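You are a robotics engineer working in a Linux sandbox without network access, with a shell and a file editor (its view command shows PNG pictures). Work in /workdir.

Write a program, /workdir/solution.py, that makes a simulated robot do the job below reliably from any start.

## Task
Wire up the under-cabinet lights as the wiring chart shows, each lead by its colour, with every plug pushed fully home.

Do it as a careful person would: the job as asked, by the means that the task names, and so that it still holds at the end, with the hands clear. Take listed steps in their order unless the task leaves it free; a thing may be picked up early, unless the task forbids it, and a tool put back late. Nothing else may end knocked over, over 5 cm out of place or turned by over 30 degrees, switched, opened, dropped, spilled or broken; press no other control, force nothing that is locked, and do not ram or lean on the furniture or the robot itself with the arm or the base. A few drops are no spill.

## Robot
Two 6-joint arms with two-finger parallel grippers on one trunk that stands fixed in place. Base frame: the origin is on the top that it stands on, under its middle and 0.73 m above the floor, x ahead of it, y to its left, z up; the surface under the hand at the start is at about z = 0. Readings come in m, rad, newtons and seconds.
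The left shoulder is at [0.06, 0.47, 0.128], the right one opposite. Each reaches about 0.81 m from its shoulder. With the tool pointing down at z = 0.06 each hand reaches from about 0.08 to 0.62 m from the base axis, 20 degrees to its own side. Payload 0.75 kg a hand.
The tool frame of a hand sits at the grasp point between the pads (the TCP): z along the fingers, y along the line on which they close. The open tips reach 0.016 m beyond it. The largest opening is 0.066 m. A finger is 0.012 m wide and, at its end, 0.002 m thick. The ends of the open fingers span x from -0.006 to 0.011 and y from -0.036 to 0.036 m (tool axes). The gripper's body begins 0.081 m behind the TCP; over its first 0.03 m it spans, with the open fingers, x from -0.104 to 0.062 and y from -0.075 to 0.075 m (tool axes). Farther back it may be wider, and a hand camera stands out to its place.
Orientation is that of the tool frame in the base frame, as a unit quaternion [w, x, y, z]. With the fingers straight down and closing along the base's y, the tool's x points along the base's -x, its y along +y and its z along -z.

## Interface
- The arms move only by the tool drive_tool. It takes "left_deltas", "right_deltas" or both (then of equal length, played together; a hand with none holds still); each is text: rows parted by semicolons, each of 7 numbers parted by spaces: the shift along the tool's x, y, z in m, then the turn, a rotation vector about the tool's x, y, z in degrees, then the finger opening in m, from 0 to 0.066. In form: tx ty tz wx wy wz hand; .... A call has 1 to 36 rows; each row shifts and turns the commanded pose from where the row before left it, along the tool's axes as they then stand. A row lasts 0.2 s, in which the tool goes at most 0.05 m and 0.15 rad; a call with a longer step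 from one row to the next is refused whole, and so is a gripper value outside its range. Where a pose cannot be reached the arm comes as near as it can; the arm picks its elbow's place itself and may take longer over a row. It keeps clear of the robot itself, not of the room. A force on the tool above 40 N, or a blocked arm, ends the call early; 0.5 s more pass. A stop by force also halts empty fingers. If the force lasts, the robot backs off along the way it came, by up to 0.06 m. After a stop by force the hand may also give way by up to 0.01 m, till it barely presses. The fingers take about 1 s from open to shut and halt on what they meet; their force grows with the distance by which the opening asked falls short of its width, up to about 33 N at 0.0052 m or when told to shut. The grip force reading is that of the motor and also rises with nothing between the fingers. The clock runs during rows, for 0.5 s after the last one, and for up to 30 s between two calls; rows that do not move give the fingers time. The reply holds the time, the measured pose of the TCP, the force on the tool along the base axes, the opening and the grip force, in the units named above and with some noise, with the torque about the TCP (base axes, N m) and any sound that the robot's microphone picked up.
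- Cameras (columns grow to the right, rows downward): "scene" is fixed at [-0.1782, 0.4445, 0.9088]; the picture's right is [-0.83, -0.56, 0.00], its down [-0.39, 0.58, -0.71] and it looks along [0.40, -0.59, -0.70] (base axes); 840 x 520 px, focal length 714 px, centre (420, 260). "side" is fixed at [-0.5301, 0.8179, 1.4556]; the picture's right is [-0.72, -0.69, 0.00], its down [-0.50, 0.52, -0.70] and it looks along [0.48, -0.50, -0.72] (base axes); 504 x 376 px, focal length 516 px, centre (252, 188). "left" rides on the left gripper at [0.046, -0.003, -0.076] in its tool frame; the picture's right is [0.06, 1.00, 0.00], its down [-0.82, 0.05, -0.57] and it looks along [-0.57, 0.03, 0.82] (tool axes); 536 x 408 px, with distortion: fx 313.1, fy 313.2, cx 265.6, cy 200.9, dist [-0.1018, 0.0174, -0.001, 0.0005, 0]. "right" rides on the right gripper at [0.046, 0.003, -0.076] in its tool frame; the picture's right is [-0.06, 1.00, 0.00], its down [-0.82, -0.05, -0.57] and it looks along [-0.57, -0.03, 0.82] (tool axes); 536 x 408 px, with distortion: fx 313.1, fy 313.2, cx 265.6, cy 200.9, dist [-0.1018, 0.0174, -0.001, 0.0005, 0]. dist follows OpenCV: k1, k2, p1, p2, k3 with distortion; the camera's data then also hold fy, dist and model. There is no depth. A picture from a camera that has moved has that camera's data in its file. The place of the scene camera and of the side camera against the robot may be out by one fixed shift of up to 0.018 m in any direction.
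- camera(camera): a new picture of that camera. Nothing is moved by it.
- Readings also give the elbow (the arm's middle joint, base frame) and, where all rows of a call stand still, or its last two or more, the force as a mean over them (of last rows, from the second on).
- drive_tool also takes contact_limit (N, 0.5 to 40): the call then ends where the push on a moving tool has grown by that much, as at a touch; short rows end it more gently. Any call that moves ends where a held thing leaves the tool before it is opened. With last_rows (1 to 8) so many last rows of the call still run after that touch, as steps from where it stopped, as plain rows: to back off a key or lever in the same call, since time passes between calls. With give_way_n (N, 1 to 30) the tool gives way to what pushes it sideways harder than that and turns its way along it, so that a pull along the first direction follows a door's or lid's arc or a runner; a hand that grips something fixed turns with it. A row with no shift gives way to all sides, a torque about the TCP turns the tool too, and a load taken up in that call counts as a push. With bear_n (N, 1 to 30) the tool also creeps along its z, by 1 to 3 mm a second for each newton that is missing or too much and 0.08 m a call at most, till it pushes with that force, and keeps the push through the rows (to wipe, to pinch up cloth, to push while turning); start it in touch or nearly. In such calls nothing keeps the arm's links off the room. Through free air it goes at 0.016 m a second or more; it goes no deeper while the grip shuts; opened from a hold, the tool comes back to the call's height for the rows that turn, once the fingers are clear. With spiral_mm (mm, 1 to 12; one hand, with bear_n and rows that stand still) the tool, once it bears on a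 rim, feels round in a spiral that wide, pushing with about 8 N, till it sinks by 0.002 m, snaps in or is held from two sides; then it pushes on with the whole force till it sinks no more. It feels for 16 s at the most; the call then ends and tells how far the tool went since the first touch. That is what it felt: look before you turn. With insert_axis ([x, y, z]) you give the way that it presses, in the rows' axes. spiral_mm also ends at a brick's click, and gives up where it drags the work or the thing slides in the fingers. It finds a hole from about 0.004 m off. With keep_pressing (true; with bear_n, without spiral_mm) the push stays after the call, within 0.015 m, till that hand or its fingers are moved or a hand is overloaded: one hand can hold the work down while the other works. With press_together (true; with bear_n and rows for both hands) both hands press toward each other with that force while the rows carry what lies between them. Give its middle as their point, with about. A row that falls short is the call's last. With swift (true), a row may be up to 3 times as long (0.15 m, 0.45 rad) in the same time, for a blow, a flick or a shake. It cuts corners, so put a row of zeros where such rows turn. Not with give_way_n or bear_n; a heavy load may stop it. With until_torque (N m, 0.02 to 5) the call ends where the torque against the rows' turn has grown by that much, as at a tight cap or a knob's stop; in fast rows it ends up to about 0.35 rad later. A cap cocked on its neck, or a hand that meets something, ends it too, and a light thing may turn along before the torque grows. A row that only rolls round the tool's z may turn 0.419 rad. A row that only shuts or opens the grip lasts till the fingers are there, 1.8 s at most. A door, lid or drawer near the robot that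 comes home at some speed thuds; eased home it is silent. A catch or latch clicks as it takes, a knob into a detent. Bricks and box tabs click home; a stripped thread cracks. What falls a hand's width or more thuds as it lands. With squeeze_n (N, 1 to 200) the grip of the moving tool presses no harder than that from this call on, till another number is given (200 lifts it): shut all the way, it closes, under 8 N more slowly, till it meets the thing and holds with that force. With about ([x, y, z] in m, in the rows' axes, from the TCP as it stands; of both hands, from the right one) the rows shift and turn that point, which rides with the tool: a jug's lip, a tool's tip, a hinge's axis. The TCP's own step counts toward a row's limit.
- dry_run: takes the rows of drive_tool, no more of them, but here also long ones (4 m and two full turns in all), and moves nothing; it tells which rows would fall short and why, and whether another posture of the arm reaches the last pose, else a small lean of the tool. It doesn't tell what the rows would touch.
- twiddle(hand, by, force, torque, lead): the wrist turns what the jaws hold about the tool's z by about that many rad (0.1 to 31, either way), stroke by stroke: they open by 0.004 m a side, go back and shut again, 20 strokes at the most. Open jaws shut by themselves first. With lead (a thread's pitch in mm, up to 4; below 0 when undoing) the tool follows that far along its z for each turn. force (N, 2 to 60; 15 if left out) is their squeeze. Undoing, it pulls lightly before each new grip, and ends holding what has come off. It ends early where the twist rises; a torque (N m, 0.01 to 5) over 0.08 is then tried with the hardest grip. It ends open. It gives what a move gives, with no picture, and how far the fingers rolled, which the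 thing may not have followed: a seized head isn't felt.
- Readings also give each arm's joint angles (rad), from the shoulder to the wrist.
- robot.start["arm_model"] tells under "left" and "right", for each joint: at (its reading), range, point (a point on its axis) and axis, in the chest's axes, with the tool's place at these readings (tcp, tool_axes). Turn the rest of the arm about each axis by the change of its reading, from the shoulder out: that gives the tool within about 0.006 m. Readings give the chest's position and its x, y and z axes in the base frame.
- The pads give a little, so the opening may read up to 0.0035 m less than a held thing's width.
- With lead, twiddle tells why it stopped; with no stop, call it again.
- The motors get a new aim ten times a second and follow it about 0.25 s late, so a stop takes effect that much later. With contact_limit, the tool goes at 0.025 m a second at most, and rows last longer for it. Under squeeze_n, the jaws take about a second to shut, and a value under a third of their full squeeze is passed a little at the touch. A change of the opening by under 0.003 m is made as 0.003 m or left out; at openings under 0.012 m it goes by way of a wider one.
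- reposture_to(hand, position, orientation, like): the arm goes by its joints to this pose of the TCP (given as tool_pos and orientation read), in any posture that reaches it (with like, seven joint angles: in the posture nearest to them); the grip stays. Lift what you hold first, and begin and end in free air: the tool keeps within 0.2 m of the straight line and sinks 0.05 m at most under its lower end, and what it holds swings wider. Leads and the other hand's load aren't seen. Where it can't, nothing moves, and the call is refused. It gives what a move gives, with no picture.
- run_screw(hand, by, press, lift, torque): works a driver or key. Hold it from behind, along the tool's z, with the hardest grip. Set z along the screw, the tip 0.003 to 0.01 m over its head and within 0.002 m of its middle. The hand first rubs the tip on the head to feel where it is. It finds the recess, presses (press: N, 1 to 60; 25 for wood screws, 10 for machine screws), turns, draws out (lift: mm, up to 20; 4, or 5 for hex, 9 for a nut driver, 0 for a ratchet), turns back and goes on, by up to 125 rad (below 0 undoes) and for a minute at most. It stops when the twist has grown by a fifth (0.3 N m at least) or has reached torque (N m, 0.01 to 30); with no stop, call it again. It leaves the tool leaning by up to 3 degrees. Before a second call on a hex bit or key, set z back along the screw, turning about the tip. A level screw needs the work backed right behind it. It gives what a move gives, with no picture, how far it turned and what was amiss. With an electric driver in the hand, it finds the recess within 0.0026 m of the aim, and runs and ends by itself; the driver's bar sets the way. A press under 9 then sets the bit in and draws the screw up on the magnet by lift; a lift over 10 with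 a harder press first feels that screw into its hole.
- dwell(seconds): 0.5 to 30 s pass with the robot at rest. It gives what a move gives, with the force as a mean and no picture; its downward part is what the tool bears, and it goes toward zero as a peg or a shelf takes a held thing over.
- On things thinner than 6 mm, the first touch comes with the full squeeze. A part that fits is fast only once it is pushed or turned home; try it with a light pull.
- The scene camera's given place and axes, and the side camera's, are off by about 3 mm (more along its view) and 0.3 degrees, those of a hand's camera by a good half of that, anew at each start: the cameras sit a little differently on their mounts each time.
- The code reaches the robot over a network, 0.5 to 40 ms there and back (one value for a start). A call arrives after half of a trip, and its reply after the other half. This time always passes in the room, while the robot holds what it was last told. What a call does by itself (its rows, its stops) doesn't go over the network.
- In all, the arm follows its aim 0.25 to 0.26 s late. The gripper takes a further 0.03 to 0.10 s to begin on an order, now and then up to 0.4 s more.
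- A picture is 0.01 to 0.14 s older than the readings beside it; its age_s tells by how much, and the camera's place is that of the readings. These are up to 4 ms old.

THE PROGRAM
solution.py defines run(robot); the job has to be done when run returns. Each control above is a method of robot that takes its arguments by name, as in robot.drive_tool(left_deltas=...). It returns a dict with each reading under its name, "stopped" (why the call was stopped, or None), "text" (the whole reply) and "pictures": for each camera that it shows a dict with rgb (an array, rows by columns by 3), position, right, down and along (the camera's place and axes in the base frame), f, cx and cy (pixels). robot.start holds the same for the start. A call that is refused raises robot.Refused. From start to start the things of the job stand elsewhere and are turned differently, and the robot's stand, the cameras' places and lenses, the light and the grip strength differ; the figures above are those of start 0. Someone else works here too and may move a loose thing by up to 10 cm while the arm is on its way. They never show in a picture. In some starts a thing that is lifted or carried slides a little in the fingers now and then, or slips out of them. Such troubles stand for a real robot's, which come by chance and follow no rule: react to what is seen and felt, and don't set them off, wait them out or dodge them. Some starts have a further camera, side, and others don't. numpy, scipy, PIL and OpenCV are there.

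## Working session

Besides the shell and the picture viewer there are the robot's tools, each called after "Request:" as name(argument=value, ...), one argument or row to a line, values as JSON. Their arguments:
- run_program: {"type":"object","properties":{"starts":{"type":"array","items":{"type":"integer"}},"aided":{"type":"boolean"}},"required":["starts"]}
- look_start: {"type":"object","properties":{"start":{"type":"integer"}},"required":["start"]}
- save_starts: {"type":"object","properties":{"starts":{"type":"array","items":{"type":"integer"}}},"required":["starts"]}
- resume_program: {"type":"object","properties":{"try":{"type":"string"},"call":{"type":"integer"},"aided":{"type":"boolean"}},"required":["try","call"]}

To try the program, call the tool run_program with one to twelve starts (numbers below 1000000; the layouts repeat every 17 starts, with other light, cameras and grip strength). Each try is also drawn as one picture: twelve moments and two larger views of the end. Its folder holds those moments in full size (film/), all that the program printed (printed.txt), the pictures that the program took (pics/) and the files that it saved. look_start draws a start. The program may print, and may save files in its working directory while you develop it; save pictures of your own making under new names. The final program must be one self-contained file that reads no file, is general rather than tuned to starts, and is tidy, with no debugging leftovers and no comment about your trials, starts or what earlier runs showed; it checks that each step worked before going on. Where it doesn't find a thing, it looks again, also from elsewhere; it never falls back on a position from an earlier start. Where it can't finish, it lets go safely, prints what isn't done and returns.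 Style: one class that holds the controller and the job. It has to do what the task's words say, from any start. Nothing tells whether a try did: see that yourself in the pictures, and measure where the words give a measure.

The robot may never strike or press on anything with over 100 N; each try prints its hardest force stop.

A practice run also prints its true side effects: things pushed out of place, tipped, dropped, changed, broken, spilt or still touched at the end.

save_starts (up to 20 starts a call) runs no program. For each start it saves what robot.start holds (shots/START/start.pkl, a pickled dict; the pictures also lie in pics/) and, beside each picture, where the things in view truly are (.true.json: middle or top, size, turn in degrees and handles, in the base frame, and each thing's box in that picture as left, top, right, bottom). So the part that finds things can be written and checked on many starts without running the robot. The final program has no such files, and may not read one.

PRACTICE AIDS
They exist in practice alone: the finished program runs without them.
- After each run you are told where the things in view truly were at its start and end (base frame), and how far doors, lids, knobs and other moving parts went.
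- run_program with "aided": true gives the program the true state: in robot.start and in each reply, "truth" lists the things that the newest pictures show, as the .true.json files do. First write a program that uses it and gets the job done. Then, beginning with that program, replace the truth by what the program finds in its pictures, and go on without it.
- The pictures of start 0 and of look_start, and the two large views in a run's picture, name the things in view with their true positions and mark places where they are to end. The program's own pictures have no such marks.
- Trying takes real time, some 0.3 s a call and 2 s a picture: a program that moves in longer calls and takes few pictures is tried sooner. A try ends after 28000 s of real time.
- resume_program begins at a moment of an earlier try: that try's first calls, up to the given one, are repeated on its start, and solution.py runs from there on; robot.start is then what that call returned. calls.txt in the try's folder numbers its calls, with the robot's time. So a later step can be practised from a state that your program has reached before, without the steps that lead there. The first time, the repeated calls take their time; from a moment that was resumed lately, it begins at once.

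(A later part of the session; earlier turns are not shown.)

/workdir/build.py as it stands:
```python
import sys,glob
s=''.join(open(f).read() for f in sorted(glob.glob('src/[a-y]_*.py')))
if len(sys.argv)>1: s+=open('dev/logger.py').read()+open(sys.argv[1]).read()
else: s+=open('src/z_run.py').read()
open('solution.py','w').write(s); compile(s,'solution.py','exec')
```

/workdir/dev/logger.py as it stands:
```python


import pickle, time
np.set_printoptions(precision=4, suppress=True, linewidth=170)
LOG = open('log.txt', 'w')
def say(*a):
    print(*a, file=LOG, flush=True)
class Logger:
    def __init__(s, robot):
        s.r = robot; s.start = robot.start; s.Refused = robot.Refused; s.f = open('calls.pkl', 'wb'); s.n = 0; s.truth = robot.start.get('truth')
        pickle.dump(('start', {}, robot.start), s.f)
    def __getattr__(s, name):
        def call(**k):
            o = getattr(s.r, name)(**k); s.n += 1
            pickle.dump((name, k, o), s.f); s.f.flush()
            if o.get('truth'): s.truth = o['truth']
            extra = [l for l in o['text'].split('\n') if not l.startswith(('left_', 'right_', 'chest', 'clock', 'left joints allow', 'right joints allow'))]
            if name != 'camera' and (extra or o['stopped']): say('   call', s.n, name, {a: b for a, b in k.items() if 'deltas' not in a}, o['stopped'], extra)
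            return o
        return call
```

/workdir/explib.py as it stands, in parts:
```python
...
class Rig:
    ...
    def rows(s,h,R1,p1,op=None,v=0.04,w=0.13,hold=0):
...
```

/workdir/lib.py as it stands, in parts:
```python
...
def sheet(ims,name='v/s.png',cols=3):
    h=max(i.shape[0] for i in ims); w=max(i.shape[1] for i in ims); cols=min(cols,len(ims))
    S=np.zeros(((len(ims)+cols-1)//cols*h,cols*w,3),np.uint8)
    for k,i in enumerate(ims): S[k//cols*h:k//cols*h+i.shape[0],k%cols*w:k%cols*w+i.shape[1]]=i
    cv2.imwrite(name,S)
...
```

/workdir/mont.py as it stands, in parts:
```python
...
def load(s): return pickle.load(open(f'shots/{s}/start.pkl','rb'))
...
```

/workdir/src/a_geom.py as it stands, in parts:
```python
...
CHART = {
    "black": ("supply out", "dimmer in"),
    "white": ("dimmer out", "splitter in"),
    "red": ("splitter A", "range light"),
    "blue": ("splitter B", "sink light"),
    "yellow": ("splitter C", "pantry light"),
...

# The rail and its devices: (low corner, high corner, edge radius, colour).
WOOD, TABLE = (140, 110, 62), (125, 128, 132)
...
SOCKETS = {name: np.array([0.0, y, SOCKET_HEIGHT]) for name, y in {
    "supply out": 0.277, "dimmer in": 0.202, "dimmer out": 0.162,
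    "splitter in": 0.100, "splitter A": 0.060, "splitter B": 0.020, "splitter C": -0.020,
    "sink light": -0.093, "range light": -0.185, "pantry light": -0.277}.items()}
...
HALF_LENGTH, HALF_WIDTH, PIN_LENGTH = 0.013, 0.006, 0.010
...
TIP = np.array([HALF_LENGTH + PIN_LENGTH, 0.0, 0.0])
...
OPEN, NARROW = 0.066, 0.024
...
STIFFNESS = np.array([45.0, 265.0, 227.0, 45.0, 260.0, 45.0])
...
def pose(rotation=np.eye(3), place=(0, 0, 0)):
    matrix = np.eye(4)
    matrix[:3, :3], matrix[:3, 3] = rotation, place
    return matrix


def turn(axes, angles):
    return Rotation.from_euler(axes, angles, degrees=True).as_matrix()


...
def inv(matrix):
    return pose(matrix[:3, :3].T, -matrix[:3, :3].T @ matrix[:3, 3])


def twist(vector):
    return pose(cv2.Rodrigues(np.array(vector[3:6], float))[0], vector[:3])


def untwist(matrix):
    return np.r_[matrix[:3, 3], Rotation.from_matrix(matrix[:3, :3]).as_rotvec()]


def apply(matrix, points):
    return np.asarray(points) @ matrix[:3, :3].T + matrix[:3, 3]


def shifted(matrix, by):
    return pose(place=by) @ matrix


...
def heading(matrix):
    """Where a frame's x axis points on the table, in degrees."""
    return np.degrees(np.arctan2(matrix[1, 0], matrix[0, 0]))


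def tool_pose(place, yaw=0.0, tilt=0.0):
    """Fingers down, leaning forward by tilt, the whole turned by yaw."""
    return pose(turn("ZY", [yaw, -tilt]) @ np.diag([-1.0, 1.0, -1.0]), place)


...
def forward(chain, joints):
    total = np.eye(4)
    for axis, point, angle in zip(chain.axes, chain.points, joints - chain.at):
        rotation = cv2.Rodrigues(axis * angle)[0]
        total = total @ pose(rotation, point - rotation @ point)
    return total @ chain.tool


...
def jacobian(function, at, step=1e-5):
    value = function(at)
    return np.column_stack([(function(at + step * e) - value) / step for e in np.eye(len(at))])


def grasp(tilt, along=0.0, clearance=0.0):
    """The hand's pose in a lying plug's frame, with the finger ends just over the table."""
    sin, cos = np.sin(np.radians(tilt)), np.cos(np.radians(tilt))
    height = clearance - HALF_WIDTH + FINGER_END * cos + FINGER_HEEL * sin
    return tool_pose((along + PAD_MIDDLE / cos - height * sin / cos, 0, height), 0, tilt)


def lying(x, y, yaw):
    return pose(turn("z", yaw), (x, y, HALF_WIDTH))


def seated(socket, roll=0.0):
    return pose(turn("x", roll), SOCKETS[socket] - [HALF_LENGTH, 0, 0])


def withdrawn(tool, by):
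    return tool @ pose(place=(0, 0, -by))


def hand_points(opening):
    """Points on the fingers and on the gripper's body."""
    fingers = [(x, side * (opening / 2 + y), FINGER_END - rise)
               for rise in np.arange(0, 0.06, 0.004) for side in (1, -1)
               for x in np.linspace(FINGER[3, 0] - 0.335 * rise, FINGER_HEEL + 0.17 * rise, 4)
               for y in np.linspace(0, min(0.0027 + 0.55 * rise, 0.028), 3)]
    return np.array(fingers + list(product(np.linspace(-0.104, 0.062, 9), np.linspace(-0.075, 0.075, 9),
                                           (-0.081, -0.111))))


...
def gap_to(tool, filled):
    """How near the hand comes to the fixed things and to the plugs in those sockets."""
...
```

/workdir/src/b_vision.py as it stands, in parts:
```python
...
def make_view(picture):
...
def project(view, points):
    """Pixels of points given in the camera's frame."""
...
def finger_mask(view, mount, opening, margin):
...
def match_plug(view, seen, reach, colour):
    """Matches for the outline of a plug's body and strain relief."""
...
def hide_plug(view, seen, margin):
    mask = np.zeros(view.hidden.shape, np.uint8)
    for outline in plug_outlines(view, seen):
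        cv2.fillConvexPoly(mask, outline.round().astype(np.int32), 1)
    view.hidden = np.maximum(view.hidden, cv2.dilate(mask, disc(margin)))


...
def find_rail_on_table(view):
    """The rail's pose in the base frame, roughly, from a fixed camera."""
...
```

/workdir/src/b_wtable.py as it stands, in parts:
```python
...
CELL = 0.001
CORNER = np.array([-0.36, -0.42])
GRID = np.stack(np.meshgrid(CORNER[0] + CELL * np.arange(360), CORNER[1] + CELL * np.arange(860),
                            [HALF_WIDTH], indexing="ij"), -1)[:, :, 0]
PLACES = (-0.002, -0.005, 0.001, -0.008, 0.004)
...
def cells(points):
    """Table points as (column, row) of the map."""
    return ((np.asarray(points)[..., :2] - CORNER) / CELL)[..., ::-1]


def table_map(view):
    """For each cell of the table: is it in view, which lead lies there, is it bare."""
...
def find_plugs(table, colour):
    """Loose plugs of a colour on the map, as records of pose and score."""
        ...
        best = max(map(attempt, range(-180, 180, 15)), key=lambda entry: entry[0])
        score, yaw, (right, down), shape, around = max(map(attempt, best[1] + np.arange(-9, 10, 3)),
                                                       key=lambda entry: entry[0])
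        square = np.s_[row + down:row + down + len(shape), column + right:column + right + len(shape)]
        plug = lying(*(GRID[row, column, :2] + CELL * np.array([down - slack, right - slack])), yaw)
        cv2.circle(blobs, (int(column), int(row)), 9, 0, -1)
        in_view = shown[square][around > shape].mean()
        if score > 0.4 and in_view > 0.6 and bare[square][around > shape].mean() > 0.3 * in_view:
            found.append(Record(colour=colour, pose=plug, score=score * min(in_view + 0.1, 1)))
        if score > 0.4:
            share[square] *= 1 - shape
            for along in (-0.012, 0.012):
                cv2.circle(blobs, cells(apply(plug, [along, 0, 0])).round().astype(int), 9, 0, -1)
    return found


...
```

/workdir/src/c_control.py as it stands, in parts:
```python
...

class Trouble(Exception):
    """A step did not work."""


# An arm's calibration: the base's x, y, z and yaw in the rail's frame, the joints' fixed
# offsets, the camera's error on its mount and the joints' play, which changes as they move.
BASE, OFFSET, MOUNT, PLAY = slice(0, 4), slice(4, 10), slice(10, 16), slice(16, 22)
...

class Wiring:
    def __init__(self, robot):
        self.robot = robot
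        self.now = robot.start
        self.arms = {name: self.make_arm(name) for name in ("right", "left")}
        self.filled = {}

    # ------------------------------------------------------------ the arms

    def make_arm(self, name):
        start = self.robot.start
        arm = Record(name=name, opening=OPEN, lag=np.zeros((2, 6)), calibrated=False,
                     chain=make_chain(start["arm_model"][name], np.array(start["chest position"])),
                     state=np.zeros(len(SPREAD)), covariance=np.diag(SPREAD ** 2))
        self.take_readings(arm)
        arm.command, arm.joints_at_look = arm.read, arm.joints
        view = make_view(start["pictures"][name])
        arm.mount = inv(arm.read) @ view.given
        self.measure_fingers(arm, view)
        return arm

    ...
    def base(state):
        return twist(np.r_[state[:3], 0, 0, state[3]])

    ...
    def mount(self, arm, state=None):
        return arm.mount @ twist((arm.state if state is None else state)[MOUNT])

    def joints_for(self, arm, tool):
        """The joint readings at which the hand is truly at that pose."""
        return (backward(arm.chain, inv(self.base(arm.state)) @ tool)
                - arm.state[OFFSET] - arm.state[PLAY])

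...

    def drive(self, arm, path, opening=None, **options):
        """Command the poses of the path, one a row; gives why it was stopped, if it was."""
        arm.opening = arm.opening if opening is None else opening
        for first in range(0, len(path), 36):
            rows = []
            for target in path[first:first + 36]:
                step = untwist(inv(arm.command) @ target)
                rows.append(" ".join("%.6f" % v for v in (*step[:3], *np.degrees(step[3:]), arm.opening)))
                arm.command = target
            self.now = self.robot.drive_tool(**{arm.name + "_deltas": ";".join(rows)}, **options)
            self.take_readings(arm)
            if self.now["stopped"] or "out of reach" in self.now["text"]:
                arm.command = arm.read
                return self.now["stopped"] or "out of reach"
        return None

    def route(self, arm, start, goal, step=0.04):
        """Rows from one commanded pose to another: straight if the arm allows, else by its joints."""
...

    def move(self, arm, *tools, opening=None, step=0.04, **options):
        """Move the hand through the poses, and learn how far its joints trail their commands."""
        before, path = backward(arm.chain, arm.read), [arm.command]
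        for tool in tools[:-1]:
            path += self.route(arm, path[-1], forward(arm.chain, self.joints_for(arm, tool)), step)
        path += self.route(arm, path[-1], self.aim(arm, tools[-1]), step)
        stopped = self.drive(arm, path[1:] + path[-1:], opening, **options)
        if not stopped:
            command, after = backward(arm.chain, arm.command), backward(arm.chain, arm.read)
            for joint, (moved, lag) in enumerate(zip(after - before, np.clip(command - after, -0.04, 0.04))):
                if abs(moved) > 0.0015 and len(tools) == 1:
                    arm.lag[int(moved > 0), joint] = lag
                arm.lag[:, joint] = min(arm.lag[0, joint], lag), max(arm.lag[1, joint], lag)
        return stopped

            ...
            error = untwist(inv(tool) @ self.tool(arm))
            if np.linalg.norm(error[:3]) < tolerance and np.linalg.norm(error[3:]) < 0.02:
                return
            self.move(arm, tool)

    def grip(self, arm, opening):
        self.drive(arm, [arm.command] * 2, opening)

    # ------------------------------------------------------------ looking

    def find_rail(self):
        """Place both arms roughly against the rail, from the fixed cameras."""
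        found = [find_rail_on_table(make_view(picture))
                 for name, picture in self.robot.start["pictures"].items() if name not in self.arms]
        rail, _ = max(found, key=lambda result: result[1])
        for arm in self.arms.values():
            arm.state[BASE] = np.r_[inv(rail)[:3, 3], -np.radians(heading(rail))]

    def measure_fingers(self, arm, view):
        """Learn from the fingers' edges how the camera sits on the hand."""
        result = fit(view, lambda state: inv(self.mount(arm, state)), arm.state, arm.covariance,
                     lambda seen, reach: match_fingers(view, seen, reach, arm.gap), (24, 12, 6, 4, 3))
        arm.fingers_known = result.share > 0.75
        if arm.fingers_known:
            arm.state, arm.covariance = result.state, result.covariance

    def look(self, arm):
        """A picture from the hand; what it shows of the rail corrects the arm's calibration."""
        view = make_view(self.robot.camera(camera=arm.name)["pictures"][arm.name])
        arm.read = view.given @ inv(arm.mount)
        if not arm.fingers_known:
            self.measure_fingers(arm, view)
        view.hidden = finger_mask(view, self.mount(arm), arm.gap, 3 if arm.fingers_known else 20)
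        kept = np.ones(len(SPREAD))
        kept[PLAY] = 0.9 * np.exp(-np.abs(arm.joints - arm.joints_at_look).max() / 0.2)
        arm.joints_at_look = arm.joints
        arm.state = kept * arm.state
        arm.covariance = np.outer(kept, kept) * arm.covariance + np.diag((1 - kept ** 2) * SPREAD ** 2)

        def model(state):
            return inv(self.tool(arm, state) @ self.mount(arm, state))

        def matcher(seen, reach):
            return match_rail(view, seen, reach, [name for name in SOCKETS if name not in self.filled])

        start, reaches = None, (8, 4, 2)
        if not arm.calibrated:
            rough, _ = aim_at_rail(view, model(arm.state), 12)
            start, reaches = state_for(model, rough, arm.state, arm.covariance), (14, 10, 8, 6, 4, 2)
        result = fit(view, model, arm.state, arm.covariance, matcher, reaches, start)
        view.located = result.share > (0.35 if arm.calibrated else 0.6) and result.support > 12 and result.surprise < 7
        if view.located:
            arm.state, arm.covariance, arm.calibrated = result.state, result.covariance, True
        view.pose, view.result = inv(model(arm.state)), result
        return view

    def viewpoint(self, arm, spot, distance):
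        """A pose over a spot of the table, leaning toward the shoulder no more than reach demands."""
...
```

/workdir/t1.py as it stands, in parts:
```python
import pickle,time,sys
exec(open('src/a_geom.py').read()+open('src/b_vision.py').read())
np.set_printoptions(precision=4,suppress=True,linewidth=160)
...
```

```bash
cd /workdir && python3 - <<'EOF'
p='src/a_geom.py'; s=open(p).read()
s=s.replace('''def seated(socket, roll=0.0):
    return pose(turn("x", roll), SOCKETS[socket] - [HALF_LENGTH, 0, 0])
''','''def seated(socket, depth=PIN_LENGTH):
    """A plug's pose with its pin that deep in a socket."""
    return pose(place=SOCKETS[socket] - TIP + [depth, 0, 0])


def apart(a, b):
    return np.linalg.norm(a[:2, 3] - b[:2, 3])
''')
s=s.replace('''# The rail and its devices''','''LEAD_FOR = {socket: colour for colour, sockets in CHART.items() for socket in sockets}

# The rail and its devices''').replace('}\n\nLEAD_FOR','}\nLEAD_FOR')
open(p,'w').write(s)

p='src/b_wtable.py'; s=open(p).read()
s=s.replace('''CORNER = np.array([-0.36, -0.42])''','''CORNER = np.array([-0.38, -0.46])''').replace('np.arange(360)','np.arange(380)').replace('np.arange(860)','np.arange(960)')
open(p,'w').write(s)

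p='src/c_control.py'; s=open(p).read()
s=s.replace('''class Trouble(Exception):
    """A step did not work."""


''','')
s=s.replace('''

class Wiring:''','''
# How far a plug may be from where it is expected: lying, in the fingers and in its socket.
LYING_SPREAD = np.r_[0.008, 0.008, 0.0012, np.radians([3.0, 3.0, 8.0])]
HELD_SPREAD = np.r_[0.003, 0.001, 0.002, np.radians([0.7, 1.5, 0.7])]
SEATED_SPREAD = np.r_[0.004, 0.0005, 0.0005, np.radians([2.0, 1.0, 1.0])]
# Where to look for loose plugs: x, y and how late to try the place.
STATIONS = ([(-0.19, y, 0.0) for y in np.linspace(-0.28, 0.34, 5)]
            + [(-0.11, y, 0.5) for y in np.linspace(-0.35, 0.27, 5)]
            + [(-0.29, y, 1.0) for y in np.linspace(-0.2, 0.27, 4)] + [(-0.17, 0.43, 2.0)])
TILTS = (25, 20, 30, 15, 35, 10, 40)
MARGIN = 0.003


class Wiring:''')
s=s.replace('''        self.filled = {}
''','''        self.working = None
        self.filled = set()
        self.loose = []
        self.failures = []
        self.bare = np.zeros(GRID.shape[:2], bool)
''')
s=s.replace("calibrated=False,\n","calibrated=False, held=None,\n")
s=s.replace('''        arm.mount = inv(arm.read) @ view.given
''','''        arm.mount = inv(arm.read) @ view.given
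        arm.rest = tool_pose((0.32, np.sign(arm.chain.shoulder[1]) * 0.42, 0.3), 0, 0)
''')
s=s.replace("def move(self, arm, *tools, opening=None, step=0.04, **options):","def move(self, arm, *tools, opening=None, step=0.04, free=True):")
s=s.replace("opening, **options)\n        if not stopped:","opening)\n        if free and not stopped:")
s=s.replace("def drive(self, arm, path, opening=None, **options):","def drive(self, arm, path, opening=None):").replace('";".join(rows)}, **options)','";".join(rows)})')
a=s.index('    # ------------------------------------------------------------ looking')
b=s.index('    def measure_fingers')
s=s[:a]+'''    def travel(self, arm, goal, opening=None):
        """Take the empty hand to a pose, high enough to pass over the devices and the leads."""
        ends = [withdrawn(tool, 0.09 - tool[2, 3]) for tool in (self.tool(arm), goal) if tool[2, 3] < 0.08]
        self.move(arm, *ends, goal, opening=opening)

    def park(self, arm):
        self.travel(arm, self.base(arm.state) @ arm.rest, OPEN)

    def use(self, name):
        """Make an arm the working one, with the other out of its way."""
        arm = self.arms[name]
        if self.working is not arm:
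            self.park(self.working)
            if not arm.calibrated:
                arm.state[BASE] = self.working.state[BASE]
            self.working = arm
            self.park(arm)
        if not arm.calibrated and not self.calibrate(arm):
            raise RuntimeError("the %s hand's camera does not see the rail" % name)
        return arm

    # ------------------------------------------------------------ looking

    def find_rail(self):
        """Find the rail in the fixed cameras' pictures, or else from the right hand."""
        arm = self.working = self.arms["right"]
        pictures = [picture for name, picture in self.robot.start["pictures"].items() if name not in self.arms]
        for y in (-0.2, -0.05, -0.35, None):
            found = [find_rail_on_table(make_view(picture)) for picture in pictures]
            for rail, _ in sorted(found, key=lambda result: -result[1]):
                for each in self.arms.values():
                    each.state[BASE] = np.r_[inv(rail)[:3, 3], -np.radians(heading(rail))]
                if self.calibrate(arm):
                    return
            if y is not None:
                self.move(arm, self.base(arm.state) @ tool_pose((0.28, y, 0.3), 0, 5))
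                pictures = [self.robot.camera(camera=arm.name)["pictures"][arm.name]]
        raise RuntimeError("the rail with the sockets is not in view")

    def calibrate(self, arm):
        """Look at the rail from three places; tells whether it was seen."""
        first, second, close = (-0.1, 0.14, 0.03) if arm.name == "right" else (0.32, 0.22, 0.26)
        for y in (first, second):
            self.move(arm, tool_pose((-0.08, y, 0.22), 0, 20), opening=OPEN)
            self.look(arm)
        if arm.calibrated:
            self.move(arm, tool_pose((-0.07, close, 0.11), 0, 35))
            self.look(arm)
        return arm.calibrated

'''+s[b:]
s=s.replace('''        view.hidden = finger_mask(view, self.mount(arm), arm.gap, 3 if arm.fingers_known else 20)
        kept''','''        if arm.held:
            self.measure_held(arm, view)
        fingers = view.hidden = finger_mask(view, self.mount(arm), arm.gap, 3 if arm.fingers_known else 20)
        kept''')
s=s.replace('''        start, reaches = None, (8, 4, 2)
''','''        for socket in self.filled:
            hide_plug(view, model(arm.state) @ seated(socket), 3)
        if arm.held:
            hide_plug(view, inv(self.mount(arm)) @ arm.held.pose, 2)
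        start, reaches = None, (8, 4, 2)
''')
s=s.replace("        view.pose, view.result = inv(model(arm.state)), result\n        return view\n",'''        view.pose, view.hidden = inv(model(arm.state)), fingers
        return view

    @staticmethod
    def fit_plug(view, seen, colour, spread, reaches, start=None):
        """Fit a plug near the pose at which the camera should see it."""
        return fit(view, lambda state: seen @ twist(state), np.zeros(6), np.diag(spread ** 2),
                   lambda at, reach: match_plug(view, at, reach, colour), reaches, start)

    def measure_held(self, arm, view):
        """See how the plug sits in the fingers."""
        held = arm.held
        result = self.fit_plug(view, inv(self.mount(arm)) @ held.gripped, held.colour, HELD_SPREAD,
                               (10, 6, 4, 2), untwist(inv(held.gripped) @ held.pose))
        held.seen = result.support > 20
        if held.seen:
            held.pose = held.gripped @ twist(result.state)

    def map_table(self, arm):
        view = self.look(arm)
        for socket in self.filled:
            hide_plug(view, inv(view.pose) @ seated(socket), 2)
        table = table_map(view)
        self.bare[table.shown] = table.bare[table.shown]
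        return table
''')
open(p,'w').write(s)
EOF
cat > src/d_job.py <<'EOF'

    def survey(self):
        """Find the loose plugs, looking first where they were last seen."""
        wanted = {colour: len(set(sockets) - self.filled) for colour, sockets in CHART.items()}
        stations, found = list(STATIONS), []
        while stations:
            sure = [plug for plug in found if plug.score > 0.65]
            missing = [colour for colour in CHART if sum(plug.colour == colour for plug in sure) < wanted[colour]]
            if not missing:
                break
            clues = [old.pose[1, 3] for old in self.loose if old.colour in missing
                     and not any(apart(old.pose, plug.pose) < 0.02 for plug in sure)]
            here = self.tool(self.working)[1, 3]
            station = min(stations, key=lambda s: s[2] + 0.2 * abs(s[1] - here)
                          + min((abs(s[1] - y) for y in clues), default=0))
            stations.remove(station)
            for name in (self.working.name, "right", "left"):
                if self.viewpoint(self.arms[name], station, 0.18) is not None:
                    arm = self.use(name)
                    self.travel(arm, self.viewpoint(arm, station, 0.18), OPEN)
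                    table = self.map_table(arm)
                    seen = [plug for colour in missing for plug in find_plugs(table, colour)]
                    found = best_plugs(found + seen, wanted)
                    break
        self.loose = found

    def look_closely(self, arm, plug):
        """See a plug from straight above, and what lies beside it."""
        for shift in ((0, 0), (-0.025, 0.025), (-0.025, -0.025)):
            spot = np.minimum(plug.pose[:2, 3] + shift, [-0.06, 0.36])
            self.travel(arm, self.viewpoint(arm, spot, 0.11), OPEN)
            table = self.map_table(arm)
            near = [other for other in find_plugs(table, plug.colour) if apart(other.pose, plug.pose) < 0.025]
            if near:
                best = max(near, key=lambda other: other.score)
                if best.score > plug.score - 0.1 or apart(best.pose, plug.pose) < 0.005:
                    plug.pose, plug.clutter = best.pose, clutter(table, best.pose)
                    return
        raise RuntimeError("the %s plug is no longer where it was" % plug.colour)

    # ------------------------------------------------------------ planning

    def strain(self, arm, tool):
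        """A cost that grows as a pose, or the way to it, nears the end of the arm's reach."""
        room = min(self.room(arm, self.joints_for(arm, each)) for each in (tool, withdrawn(tool, 0.07)))
        return 4 * max(0.3 - room, 0) if room > 0.04 else np.inf

    def way_for(self, plug, target, arms):
        """The best arm and grasp to take a plug to a pose; its cost is infinite if there is none."""
        best = Record(cost=np.inf)
        for arm, tilt in product(arms, TILTS):
            cost = abs(tilt - TILTS[0]) / 25 + 0.5 * (arm is not self.working)
            for end in (plug.pose, target):
                cost += self.strain(arm, end @ grasp(tilt)) if cost < best.cost else 0
            for along in PLACES:
                total = cost + 40 * abs(along - PLACES[0]) + 6 * plug.clutter[along]
                hold = grasp(tilt, along, 0.001)
                if total < best.cost and all(gap_to(end @ hold, self.filled) > MARGIN for end in (plug.pose, target)):
                    best = Record(cost=total, arm=arm, hold=hold, target=target)
        return best

    def blocks(self, socket, plug):
        """Would a plug in that socket keep the fingers from a loose one?"""
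        return apart(seated(socket), plug.pose) < 0.08 and gap_to(plug.pose @ grasp(30, -0.005), [socket]) < MARGIN + 0.002

    def choose(self):
        """The loose plug to take next, and its socket."""
        options = []
        for plug, socket in product(self.loose, set(SOCKETS) - self.filled):
            if plug.colour == LEAD_FOR[socket]:
                others = [other for other in self.loose if other is not plug]
                twins = [other for other in others if other.colour == plug.colour]
                crossed = any((plug.pose[1, 3] > twin.pose[1, 3]) != (socket == CHART[plug.colour][0]) for twin in twins)
                cost = (min(self.way_for(plug, seated(socket), self.arms.values()).cost, 5)
                        + (0.5 + 6 * apart(plug.pose, seated(socket)) + 2 * crossed if twins else 0)
                        + 6 * sum(self.blocks(socket, other) for other in others)
                        + 3 * sum(apart(plug.pose, failure) < 0.02 for failure in self.failures)
                        + 20 * max(0.65 - plug.score, 0))
                options.append((cost, socket, plug))
        if not options:
            raise RuntimeError("no loose plug is in view")
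        _, socket, plug = min(options, key=lambda option: option[:2])
        for other in self.loose:
            if other is not plug and self.blocks(socket, other):
                return other, min((name for name in CHART[other.colour] if name not in self.filled),
                                  key=lambda name: apart(seated(name), other.pose))
        return plug, socket

    def way_aside(self, plug, socket, arms):
        """A way to a free spot of the table from which the plug can go on to its socket."""
        free = ndimage.uniform_filter(self.bare.astype(float), 45)
        spots = [lying(x, y, 0) for x, y in product((-0.09, -0.115, -0.14), np.arange(-0.3, 0.33, 0.02))]

        def cost(spot):
            column, row = cells(spot[:3, 3]).round().astype(int)
            return 2 * apart(spot, plug.pose) + apart(spot, seated(socket)) + 2 * (1 - free[row, column])

        for spot in sorted(spots, key=cost)[:40]:
            there = Record(pose=spot, clutter=dict.fromkeys(PLACES, 0))
            if apart(spot, plug.pose) > 0.03 and self.way_for(there, seated(socket), self.arms.values()).cost < 2:
                way = self.way_for(plug, spot, arms)
                if way.cost < np.inf:
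                    return way
        return Record(cost=np.inf)

    def plan(self, plug, socket, arms):
        """A way to the socket, or else to a spot nearer to it or out of another plug's way."""
        way = Record(cost=np.inf)
        if not any(self.blocks(socket, other) for other in self.loose if other is not plug):
            way = self.way_for(plug, seated(socket), arms)
        direct = way.cost < np.inf
        if not direct:
            way = self.way_aside(plug, socket, arms)
        if way.cost == np.inf:
            raise RuntimeError("the %s plug cannot be reached" % plug.colour)
        way.direct = direct
        return way

    # ------------------------------------------------------------ handling a plug

    def measure_lying(self, arm, plug, reaches):
        view = self.look(arm)
        result = self.fit_plug(view, inv(view.pose) @ plug.pose, plug.colour, LYING_SPREAD, reaches)
        if result.share < 0.4 or result.support < 25:
            raise RuntimeError("the %s plug is not under the hand" % plug.colour)
        measured = plug.pose @ twist(result.state)
        plug.pose = lying(*measured[:2, 3], heading(measured))
        return measured

    def pick(self, arm, plug, hold):
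        """Take a lying plug by the sides of its body, and lift it."""
        self.travel(arm, withdrawn(plug.pose @ hold, 0.04), 0.04)
        self.measure_lying(arm, plug, (20, 14, 10, 6, 4, 2))
        for _ in range(3):
            self.move(arm, withdrawn(plug.pose @ hold, 0.016), opening=NARROW, step=0.01)
            measured = self.measure_lying(arm, plug, (8, 4, 2))
            if np.linalg.norm((withdrawn(plug.pose @ hold, 0.016) - self.tool(arm))[:3, 3]) < 0.003:
                break
        self.move(arm, plug.pose @ hold, step=0.006, free=False)
        self.grip(arm, 0)
        offset = untwist(hold @ inv(self.tool(arm)) @ measured) * [1, 0, 1, 0, 1, 0]
        gripped = inv(hold) @ twist(offset)
        arm.held = Record(colour=plug.colour, gripped=gripped, pose=gripped)
        self.check_grip(arm)
        tip = apply(plug.pose, TIP)
        if any(abs(SOCKETS[socket][1] - tip[1]) < 0.03 for socket in self.filled) and tip[0] > -0.045:
            self.move(arm, shifted(self.tool(arm), [-0.045 - tip[0], 0, 0.004]), step=0.01, free=False)
        self.move(arm, withdrawn(self.tool(arm), 0.04), step=0.01)
        self.look_at_held(arm)

    def check_grip(self, arm):
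        if arm.gap < 0.008:
            arm.held = None
            raise RuntimeError("the plug is not in the fingers")
        if arm.gap > 0.0128:
            raise RuntimeError("the fingers hold more than the plug")

    def look_at_held(self, arm):
        self.check_grip(arm)
        self.look(arm)
        if not arm.held.seen:
            raise RuntimeError("the plug does not sit well in the fingers")

    def carry(self, arm, target):
        """Take the held plug over the leads, to a place above and before the target."""
        start = self.tool(arm) @ arm.held.pose
        ends = [pose(end[:3, :3], (min(end[0, 3], -0.055), end[1, 3], 0.055)) @ inv(arm.held.pose)
                for end in (start, target)]
        self.move(arm, *ends, step=0.02)

    def set_down(self, arm, target):
        self.carry(arm, target)
        for height in (0.015, 0.002):
            self.move(arm, shifted(target, [0, 0, height]) @ inv(arm.held.pose), step=0.01, free=height > 0.01)
        self.release(arm)

    def release(self, arm):
        self.grip(arm, NARROW)
        arm.held = None
        self.move(arm, withdrawn(self.tool(arm), 0.045), step=0.012)

    def tip(self, arm, socket):
        """Where the held plug's pin ends, from the socket's mouth."""
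        return apply(self.tool(arm) @ arm.held.pose, TIP) - SOCKETS[socket]

    def holding(self, arm, socket, depth, aside=(0, 0)):
        """The hand's pose with the held plug's pin that deep in the socket."""
        return shifted(seated(socket, depth), np.r_[0, aside]) @ inv(arm.held.pose)

    def pressing(self, arm, tool, force):
        """The command with which the hand, held at that pose, pushes straight toward the rail."""
        pin = apply(arm.held.pose, TIP)
        joints = self.joints_for(arm, tool)
        lever = jacobian(lambda at: apply(self.base(arm.state) @ forward(arm.chain, at + arm.state[OFFSET]), pin),
                         joints)[0]
        return forward(arm.chain, joints + arm.lag.mean(0) + force * lever / STIFFNESS)

    def enter(self, arm, socket):
        """Line the pin up with the socket and slide it in as far as it goes freely."""
        self.move(arm, self.holding(arm, socket, -0.02), step=0.015)
        for aside in 0.0012 * np.array([(0, 0), (0, 0), (0, 1), (0, -1), (1, 0), (-1, 0)]):
            self.look_at_held(arm)
            self.move(arm, self.holding(arm, socket, -0.009, aside), step=0.006)
            self.look_at_held(arm)
            for _ in range(6):
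                self.move(arm, self.holding(arm, socket, -0.003, aside), step=0.004)
                self.look_at_held(arm)
                if np.linalg.norm(self.tip(arm, socket)[1:] - aside) < 0.0012:
                    break
            self.move(arm, self.holding(arm, socket, 0.006, aside), step=0.002, free=False)
            self.look_at_held(arm)
            tip = self.tip(arm, socket)
            if tip[0] > 0.0025 and np.linalg.norm(tip[1:]) < 0.0035:
                return
            self.move(arm, self.holding(arm, socket, -0.014), step=0.005, free=False)
        raise RuntimeError("the pin does not find the socket '%s'" % socket)

    def push(self, arm, socket):
        """Push harder and harder till the plug snaps home, then ease off; tells whether it snapped."""
        start = self.tip(arm, socket)
        for force in range(3, 37, 3):
            tool = shifted(self.tool(arm), np.r_[0.001, (start - self.tip(arm, socket))[1:]])
            stopped = self.drive(arm, self.route(arm, arm.command, self.pressing(arm, tool, force)) * 1)
            snapped = "snap" in self.now["text"]
            if snapped or stopped or arm.gap < 0.008:
                break
        if not stopped:
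            self.drive(arm, [self.pressing(arm, self.tool(arm), less) for less in np.linspace(force, 0, force // 3 + 2)])
        return snapped

    def depth_in(self, arm, socket):
        """How deep the plug is seen to sit in a socket; None if it is not there."""
        view = self.look(arm)
        result = self.fit_plug(view, inv(view.pose) @ seated(socket), LEAD_FOR[socket], SEATED_SPREAD, (10, 6, 4, 2))
        return PIN_LENGTH + result.state[0] if result.share > 0.35 and result.support > 20 else None

    def insert(self, arm, socket):
        self.carry(arm, seated(socket))
        self.enter(arm, socket)
        self.filled.add(socket)
        snapped = self.push(arm, socket)
        self.release(arm)
        depth = self.depth_in(arm, socket)
        if not snapped and (depth is None or depth < 0.0085):
            raise RuntimeError("the plug did not go home in '%s'" % socket)

    def let_go(self):
        """Put down what the working hand holds, and lift it clear."""
        arm = self.working
        if arm.held:
            place = (self.tool(arm) @ arm.held.pose)[:3, 3]
            self.set_down(arm, lying(min(place[0], -0.085), place[1], 0))
        elif arm.opening < NARROW:
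            self.release(arm)

    # ------------------------------------------------------------ the job

    def wire_one(self):
        """Take one loose plug to its socket, or a step nearer to it."""
        self.survey()
        plug, socket = self.choose()
        self.failures.append(plug.pose)
        arm = self.use(self.plan(plug, socket, self.arms.values()).arm.name)
        self.look_closely(arm, plug)
        way = self.plan(plug, socket, [arm])
        self.pick(arm, plug, way.hold)
        if way.direct:
            self.insert(arm, socket)
            self.loose.remove(plug)
        else:
            self.set_down(arm, way.target)
            plug.pose = way.target
        self.failures.pop()

    def run(self):
        self.find_rail()
        for _ in range(24):
            if len(self.filled) == len(SOCKETS):
                break
            try:
                self.wire_one()
            except RuntimeError as trouble:
                print("Trying again:", trouble)
                self.let_go()
        self.park(self.working)
EOF
python3 - <<'EOF'
p='/workdir/src/b_wtable.py'; s=open(p).read()
s=s.replace('''            found.append(Record(colour=colour, pose=plug, score=score * min(in_view + 0.1, 1)))
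''','''            found.append(Record(colour=colour, pose=plug, score=score * min(in_view + 0.1, 1),
                                clutter=clutter(table, plug)))
''')
s+='''

def best_plugs(plugs, wanted):
    """The likeliest sightings, one for each place and no more of a colour than are wanted."""
    kept = []
    for plug in sorted(plugs, key=lambda plug: -plug.score):
        same = [other for other in kept if other.colour == plug.colour]
        if (plug.score > 0.45 and len(same) < wanted[plug.colour]
                and all(apart(other.pose, plug.pose) > 0.018 for other in same)):
            kept.append(plug)
    return kept
'''
open(p,'w').write(s)
p='/workdir/src/d_job.py'; s=open(p).read()
s=s.replace("plug.pose, plug.clutter = best.pose, clutter(table, best.pose)","plug.pose, plug.clutter = best.pose, best.clutter")
s=s.replace("            self.loose.remove(plug)\n","            self.loose = [other for other in self.loose if other is not plug]\n")
s=s.replace("self.pressing(arm, tool, force)) * 1)","self.pressing(arm, tool, force)))")
open(p,'w').write(s)
EOF
cat > src/z_run.py <<'EOF'


def run(robot):
    Wiring(robot).run()
EOF
cat > dev/full.py <<'EOF'

import functools, traceback
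FITS=[]; VIEWS=open('views.pkl','wb')
_fit=fit
def fit(*a,**k):
    r=_fit(*a,**k); FITS.append(r); return r
def mm(v): return '['+' '.join('%.1f'%(x*1e3) for x in v)+']'
def dg(v): return '['+' '.join('%.1f'%x for x in np.degrees(v))+']'
def ps(P): return '(%.0f,%.0f,%.0f)'%(P[0,3]*1e3,P[1,3]*1e3,heading(P))
def wrap(name,before=None,after=None):
    f=getattr(Wiring,name)
    @functools.wraps(f)
    def g(s,*a,**k):
        if before: before(s,*a,**k)
        try: o=f(s,*a,**k)
        except RuntimeError as e:
            if not hasattr(e,'said'): say(s.robot.n,'TROUBLE in',name,e); e.said=1
            raise
        if after: after(s,o,*a,**k)
        return o
    setattr(Wiring,name,g)
def a_look(s,v,arm):
    x=FITS[-1]; t=''
    if arm.held:
        h=FITS[-2]; t=' held %s %s sh %.2f sup %.0f'%(mm(h.state[:3]),dg(h.state[3:]),h.share,h.support)
        if getattr(s,'sock',None): t+=' tip '+mm(s.tip(arm,s.sock))
    say(s.robot.n,'  look',arm.name[0],int(v.located),'sh %.2f sup %.0f sur %.1f so %d'%(x.share,x.support,x.surprise,(x.rows[:,7]>10).sum()//2)+t)
    pickle.dump((s.robot.n,Record(pose=v.pose,mount=s.mount(arm),tool=s.tool(arm),base=s.base(arm.state),filled=set(s.filled),gap=arm.gap,arm=arm.name,held=arm.held and Record(**vars(arm.held)),sock=getattr(s,'sock',None))),VIEWS); VIEWS.flush()
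wrap('look',after=a_look)
def a_move(s,o,arm,*T,**k):
    say(s.robot.n,'  move',arm.name[0],o or '','to',mm(T[-1][:3,3]),'err',mm((s.tool(arm)-T[-1])[:3,3]),'F',arm.force,'gap %.4f'%arm.gap)
wrap('move',after=a_move)
def a_drive(s,o,arm,*a,**k):
    if getattr(s,'pushing',None): say(s.robot.n,'  push',o or '','tip',mm(s.tip(arm,s.sock)),'cmd',mm((arm.command-arm.read)[:3,3]),'F',arm.force,'gap %.4f'%arm.gap)
wrap('drive',after=a_drive)
wrap('push',lambda s,*a:setattr(s,'pushing',1),lambda s,o,*a:(setattr(s,'pushing',0),say(s.robot.n,'PUSHED',a[1],o)))
wrap('survey',after=lambda s,o:say(s.robot.n,'SURVEY',' '.join('%s%s%.2f'%(p.colour[:3],ps(p.pose),p.score) for p in sorted(s.loose,key=lambda p:p.colour))))
wrap('choose',after=lambda s,o:(setattr(s,'sock',None),say(s.robot.n,'CHOOSE',o[0].colour,ps(o[0].pose),o[1])))
def a_plan(s,w,plug,socket,arms):
    say(s.robot.n,'PLAN',plug.colour,ps(plug.pose),w.arm.name,'direct' if w.direct else 'aside '+ps(w.target),'tilt %.0f'%np.degrees(np.arcsin(w.hold[0,2])),mm(w.hold[:3,3]),'cost %.1f'%w.cost,np.round(list(plug.clutter.values()),2))
wrap('plan',after=a_plan)
def a_lying(s,m,arm,plug,*a):
    x=FITS[-1]; say(s.robot.n,'  lying',ps(m),mm(x.state[:3]),dg(x.state[3:]),'sh %.2f sup %.0f'%(x.share,x.support))
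wrap('measure_lying',after=a_lying)
wrap('depth_in',after=lambda s,o,arm,sock:say(s.robot.n,'DEPTH',sock,o and round(o*1e3,1),'sh %.2f sup %.0f'%(FITS[-1].share,FITS[-1].support)))
wrap('insert',lambda s,arm,sock,*a:setattr(s,'sock',sock))
for n in ('wire_one','pick','enter','look_closely'): wrap(n)
def run(robot):
    r=Logger(robot); t=time.process_time(); w=Wiring(r)
    try: w.run()
    except Exception: say(traceback.format_exc()); print(traceback.format_exc()[-400:])
    r.camera(camera='scene')
    say('END',len(w.filled),'calls',r.n,'clock',w.now['clock'],'cpu %.0f'%(time.process_time()-t))
EOF
python3 build.py dev/full.py && cat > t13.py <<'EOF'
from lib import *
import json
for st in range(17):
    S=pickle.load(open(f'shots/{st}/start.pkl','rb'))
    T=json.load(open(glob.glob(f'shots/{st}/**/*scene*.true.json',recursive=True)[0]))['things']
    w=Wiring(Record(start=S)); w.working=w.arms['right']
    F=[find_rail_on_table(make_view(p)) for n,p in S['pictures'].items() if n not in w.arms]; rail=max(F,key=lambda r:r[1])[0]
    for a in w.arms.values(): a.state[BASE]=np.r_[inv(rail)[:3,3],-np.radians(heading(rail))]
    w.bare[:]=True
    w.loose=[Record(colour=t['name'].split()[0],score=.8,clutter=dict.fromkeys(PLACES,0),pose=lying(*apply(inv(rail),t['centre'])[:2],t['yaw']+90)) for t in T if t['name'].endswith('plug')]
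    out=[]; t0=time.time()
    for k in range(16):
        if not w.loose: break
        p,s=w.choose()
        try: way=w.plan(p,s,w.arms.values())
        except RuntimeError as e: out.append('FAIL '+p.colour); break
        w.working=way.arm
        out.append('%s%s%.0f%s'%(p.colour[:3],way.arm.name[0].upper(),np.degrees(np.arcsin(way.hold[0,2])),'' if way.direct else '*'))
        if way.direct: w.filled.add(s); w.loose=[o for o in w.loose if o is not p]
        else: p.pose=way.target
    print(st,'%.0f,%.0f'%tuple(rail[:2,3]*1e3),' '.join('%.2f'%f[1] for f in F),' '.join(out),'%.0fs'%(time.time()-t0))
EOF
python3 t13.py
```

```text
Traceback (most recent call last):
  File "/workdir/t13.py", line 1, in <module>
    from lib import *
  File "/workdir/lib.py", line 3, in <module>
    for _f in sorted(glob.glob('/workdir/src/[a-y]_*.py')): exec(compile(open(_f).read(),_f,'exec'))
                                                                 ~~~~~~~^^^^^^^^^^^^^^^^^^^^^^^^^^^
  File "/workdir/src/d_job.py", line 2
    def survey(self):
IndentationError: unexpected indent
```

```bash
cd /workdir && python3 - <<'EOF'
p='lib.py'; s=open(p).read()
s=s.replace("for _f in sorted(glob.glob('/workdir/src/[a-y]_*.py')): exec(compile(open(_f).read(),_f,'exec'))","exec(compile(''.join(open(_f).read() for _f in sorted(glob.glob('/workdir/src/[a-y]_*.py'))),'/workdir/solution.py','exec'))")
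open(p,'w').write(s)
EOF
ls src dev; python3 build.py dev/full.py && python3 t13.py
```

```text
dev:
e1.py
e2.py
full.py
logger.py

src:
a_geom.py
b_vision.py
b_wtable.py
c_control.py
d_job.py
z_run.py
0 472,-245 0.77 0.71 bluR25 bluR20 blaR25 blaL25 yelR25 yelR20 redR20 redR20 whiR25 whiL10* whiR25 1s
1 457,-240 0.71 0.73 redR15 redR15 yelR25 yelR20 bluR25 bluR25 whiR25 blaR20 whiL10* whiR25 blaR25 1s
2 473,-235 0.74 0.71 yelR25 yelR20 bluR25 bluR25 blaR25 blaR35 redR20 redR15 whiR25 whiR25 1s
3 450,-195 0.75 0.74 blaR25 bluR20 bluR20 yelR15 yelR15 redR15 redR15 whiL25 FAIL white 3s
4 461,-240 0.72 0.60 bluR25 bluR25 whiR25 whiR25 blaR25 blaR30 redR20 redR25 yelR20 yelR15 1s
5 465,-240 0.69 0.70 bluR25 bluR25 yelR20 yelR20 redR15 redR15 blaR25 blaL25 whiR25 FAIL white 2s
6 465,-195 0.77 0.63 bluR25 bluR25 blaR25 blaL25 yelR25 yelR20 whiR25 whiR30 redR20 redR25 1s
7 469,-240 0.73 0.67 yelR25 yelR20 whiR25 whiR25 redR20 redR15 bluR25 bluR25 blaR25 blaR30 1s
8 469,-245 0.70 0.59 yelR25 yelR20 bluR25 bluR25 blaR25 redR20 redR25 whiR35 FAIL white 2s
9 476,-240 0.72 0.48 blaR25 blaR30 redR20 redR25 yelR20 yelR20 bluR20 bluR20 whiR25 whiR25 1s
10 461,-245 0.76 0.65 redR20 redR25 whiR25 whiR25 yelR25 yelR20 bluR25 bluR25 blaR25 blaR30 1s
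11 480,-255 0.67 0.67 blaR25 blaR30 yelR25 yelR20 bluR25 bluR25 redR20 redR25 whiR25 whiR10* whiR25 1s
12 469,-240 0.76 0.68 blaR25 blaL25 bluR20 bluR20 redR15 redR25 yelR15 yelR15 whiR25 FAIL white 3s
13 450,-260 0.66 0.69 yelR25 blaR25 redR20 bluR25 whiR25 blaR25 bluR25* redR25 yelR20 bluR20 FAIL white 3s
14 457,-235 0.70 0.65 whiR25 whiR25 bluR25 bluR25 yelR20 yelR20 redR15 redR20 blaR25 blaL25 1s
15 484,-255 0.69 0.60 bluR25 bluR25 blaR25 blaR30 redR20 redR25 yelR15 yelR15 whiR25 whiR25 1s
16 461,-190 0.65 0.48 bluR25 bluR25 yelR25 whiR25 whiR25 blaR25 blaL40 redR15 redR15 yelR20 1s
```

```bash
cd /workdir && python3 - <<'EOF'
import json,glob
for s in range(17):
    for f in glob.glob(f'shots/{s}/**/*.true.json',recursive=True):
        T=[t for t in json.load(open(f))['things'] if 'plug' not in t['name'] and 'lead' not in t['name']]
        if T and ('scene' in f) and s<5: print(s,f[-22:],T)
EOF
python3 - <<'EOF'
from lib import *
ims=[]
for s in (3,5,12,13):
    S=pickle.load(open(f'/workdir/shots/{s}/start.pkl','rb')); ims.append(cv2.resize(np.ascontiguousarray(S['pictures']['scene']['rgb'][:,:,::-1]),None,fx=.8,fy=.8))
sheet(ims,cols=2)
EOF
```

```text
0 cs/000_scene.true.json [{'name': 'hot water header', 'centre': [0.409, 0.527, 0.026], 'size': [0.232, 0.03, 0.051], 'yaw': -90.0, 'tilt': 0, 'foot_top_z': [0.0, 0.051]}]
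1 cs/000_scene.true.json [{'name': 'hot water header', 'centre': [0.409, 0.527, 0.026], 'size': [0.232, 0.03, 0.051], 'yaw': -90.0, 'tilt': 0, 'foot_top_z': [0.0, 0.051], 'box': [186, 461, 251, 520]}]
2 cs/000_scene.true.json [{'name': 'hot water header', 'centre': [0.409, 0.527, 0.026], 'size': [0.232, 0.03, 0.051], 'yaw': -90.0, 'tilt': 0, 'foot_top_z': [0.0, 0.051], 'box': [108, 417, 228, 495]}]
3 cs/000_scene.true.json [{'name': 'copper hammer arrester', 'centre': [0.465, 0.349, 0.05], 'size': [0.027, 0.027, 0.1], 'yaw': -90.0, 'tilt': 0, 'foot_top_z': [0.0, 0.1]}]
4 cs/000_scene.true.json [{'name': 'hot water header', 'centre': [0.409, 0.527, 0.026], 'size': [0.232, 0.03, 0.051], 'yaw': -90.0, 'tilt': 0, 'foot_top_z': [0.0, 0.051], 'box': [105, 500, 132, 520]}]
```

View /workdir/v/s.png

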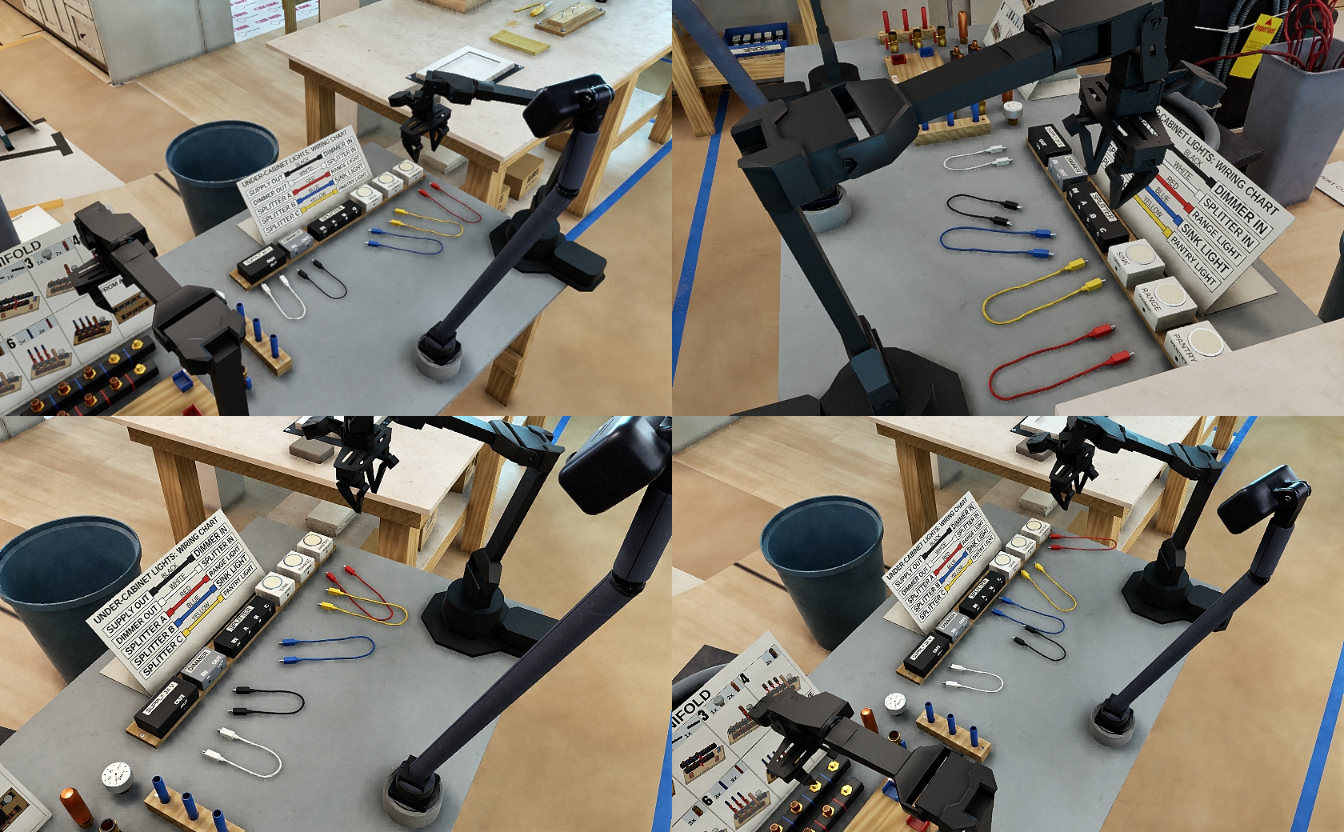

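```bash
cd /workdir && cat > t14.py <<'EOF'
from lib import *
ims=[]
for s,cam,arm in ((5,'scene','right'),(12,'scene','right'),(0,'scene','right')):
    S=pickle.load(open(f'/workdir/shots/{s}/start.pkl','rb')); w=Wiring(Record(start=S)); v=make_view(S['pictures'][cam]); a=w.arms[arm]
    k=3; im=cv2.resize(np.ascontiguousarray(S['pictures'][cam]['rgb'][:,:,::-1]),None,fx=k,fy=k,interpolation=cv2.INTER_CUBIC)
    im=(255*(im/255.)**.55).astype(np.uint8)
    px=lambda P:(project(v,apply(inv(v.given)@a.read,P))*k+1).round().astype(int)
    C=np.array(list(product((-.104,.062),(-.075,.075),(-.081,-.111))))
    for i in range(8):
        for j in range(i):
            if (C[i]!=C[j]).sum()==1: cv2.line(im,tuple(px(C[i]).tolist()),tuple(px(C[j]).tolist()),(0,255,0),1)
    cv2.circle(im,tuple(px(np.zeros(3)).tolist()),4,(0,0,255),-1); cv2.circle(im,tuple(px(np.array([.046,0,-.076])).tolist()),4,(255,0,0),-1)
    c=px(np.array([-.02,0,-.08])); im=np.pad(im,((300,300),(300,300),(0,0))); ims.append(cv2.resize(im[c[1]:c[1]+600,c[0]:c[0]+600],None,fx=.75,fy=.75))
sheet(ims,cols=3)
EOF
python3 t14.py
```

```text
(no output)
```

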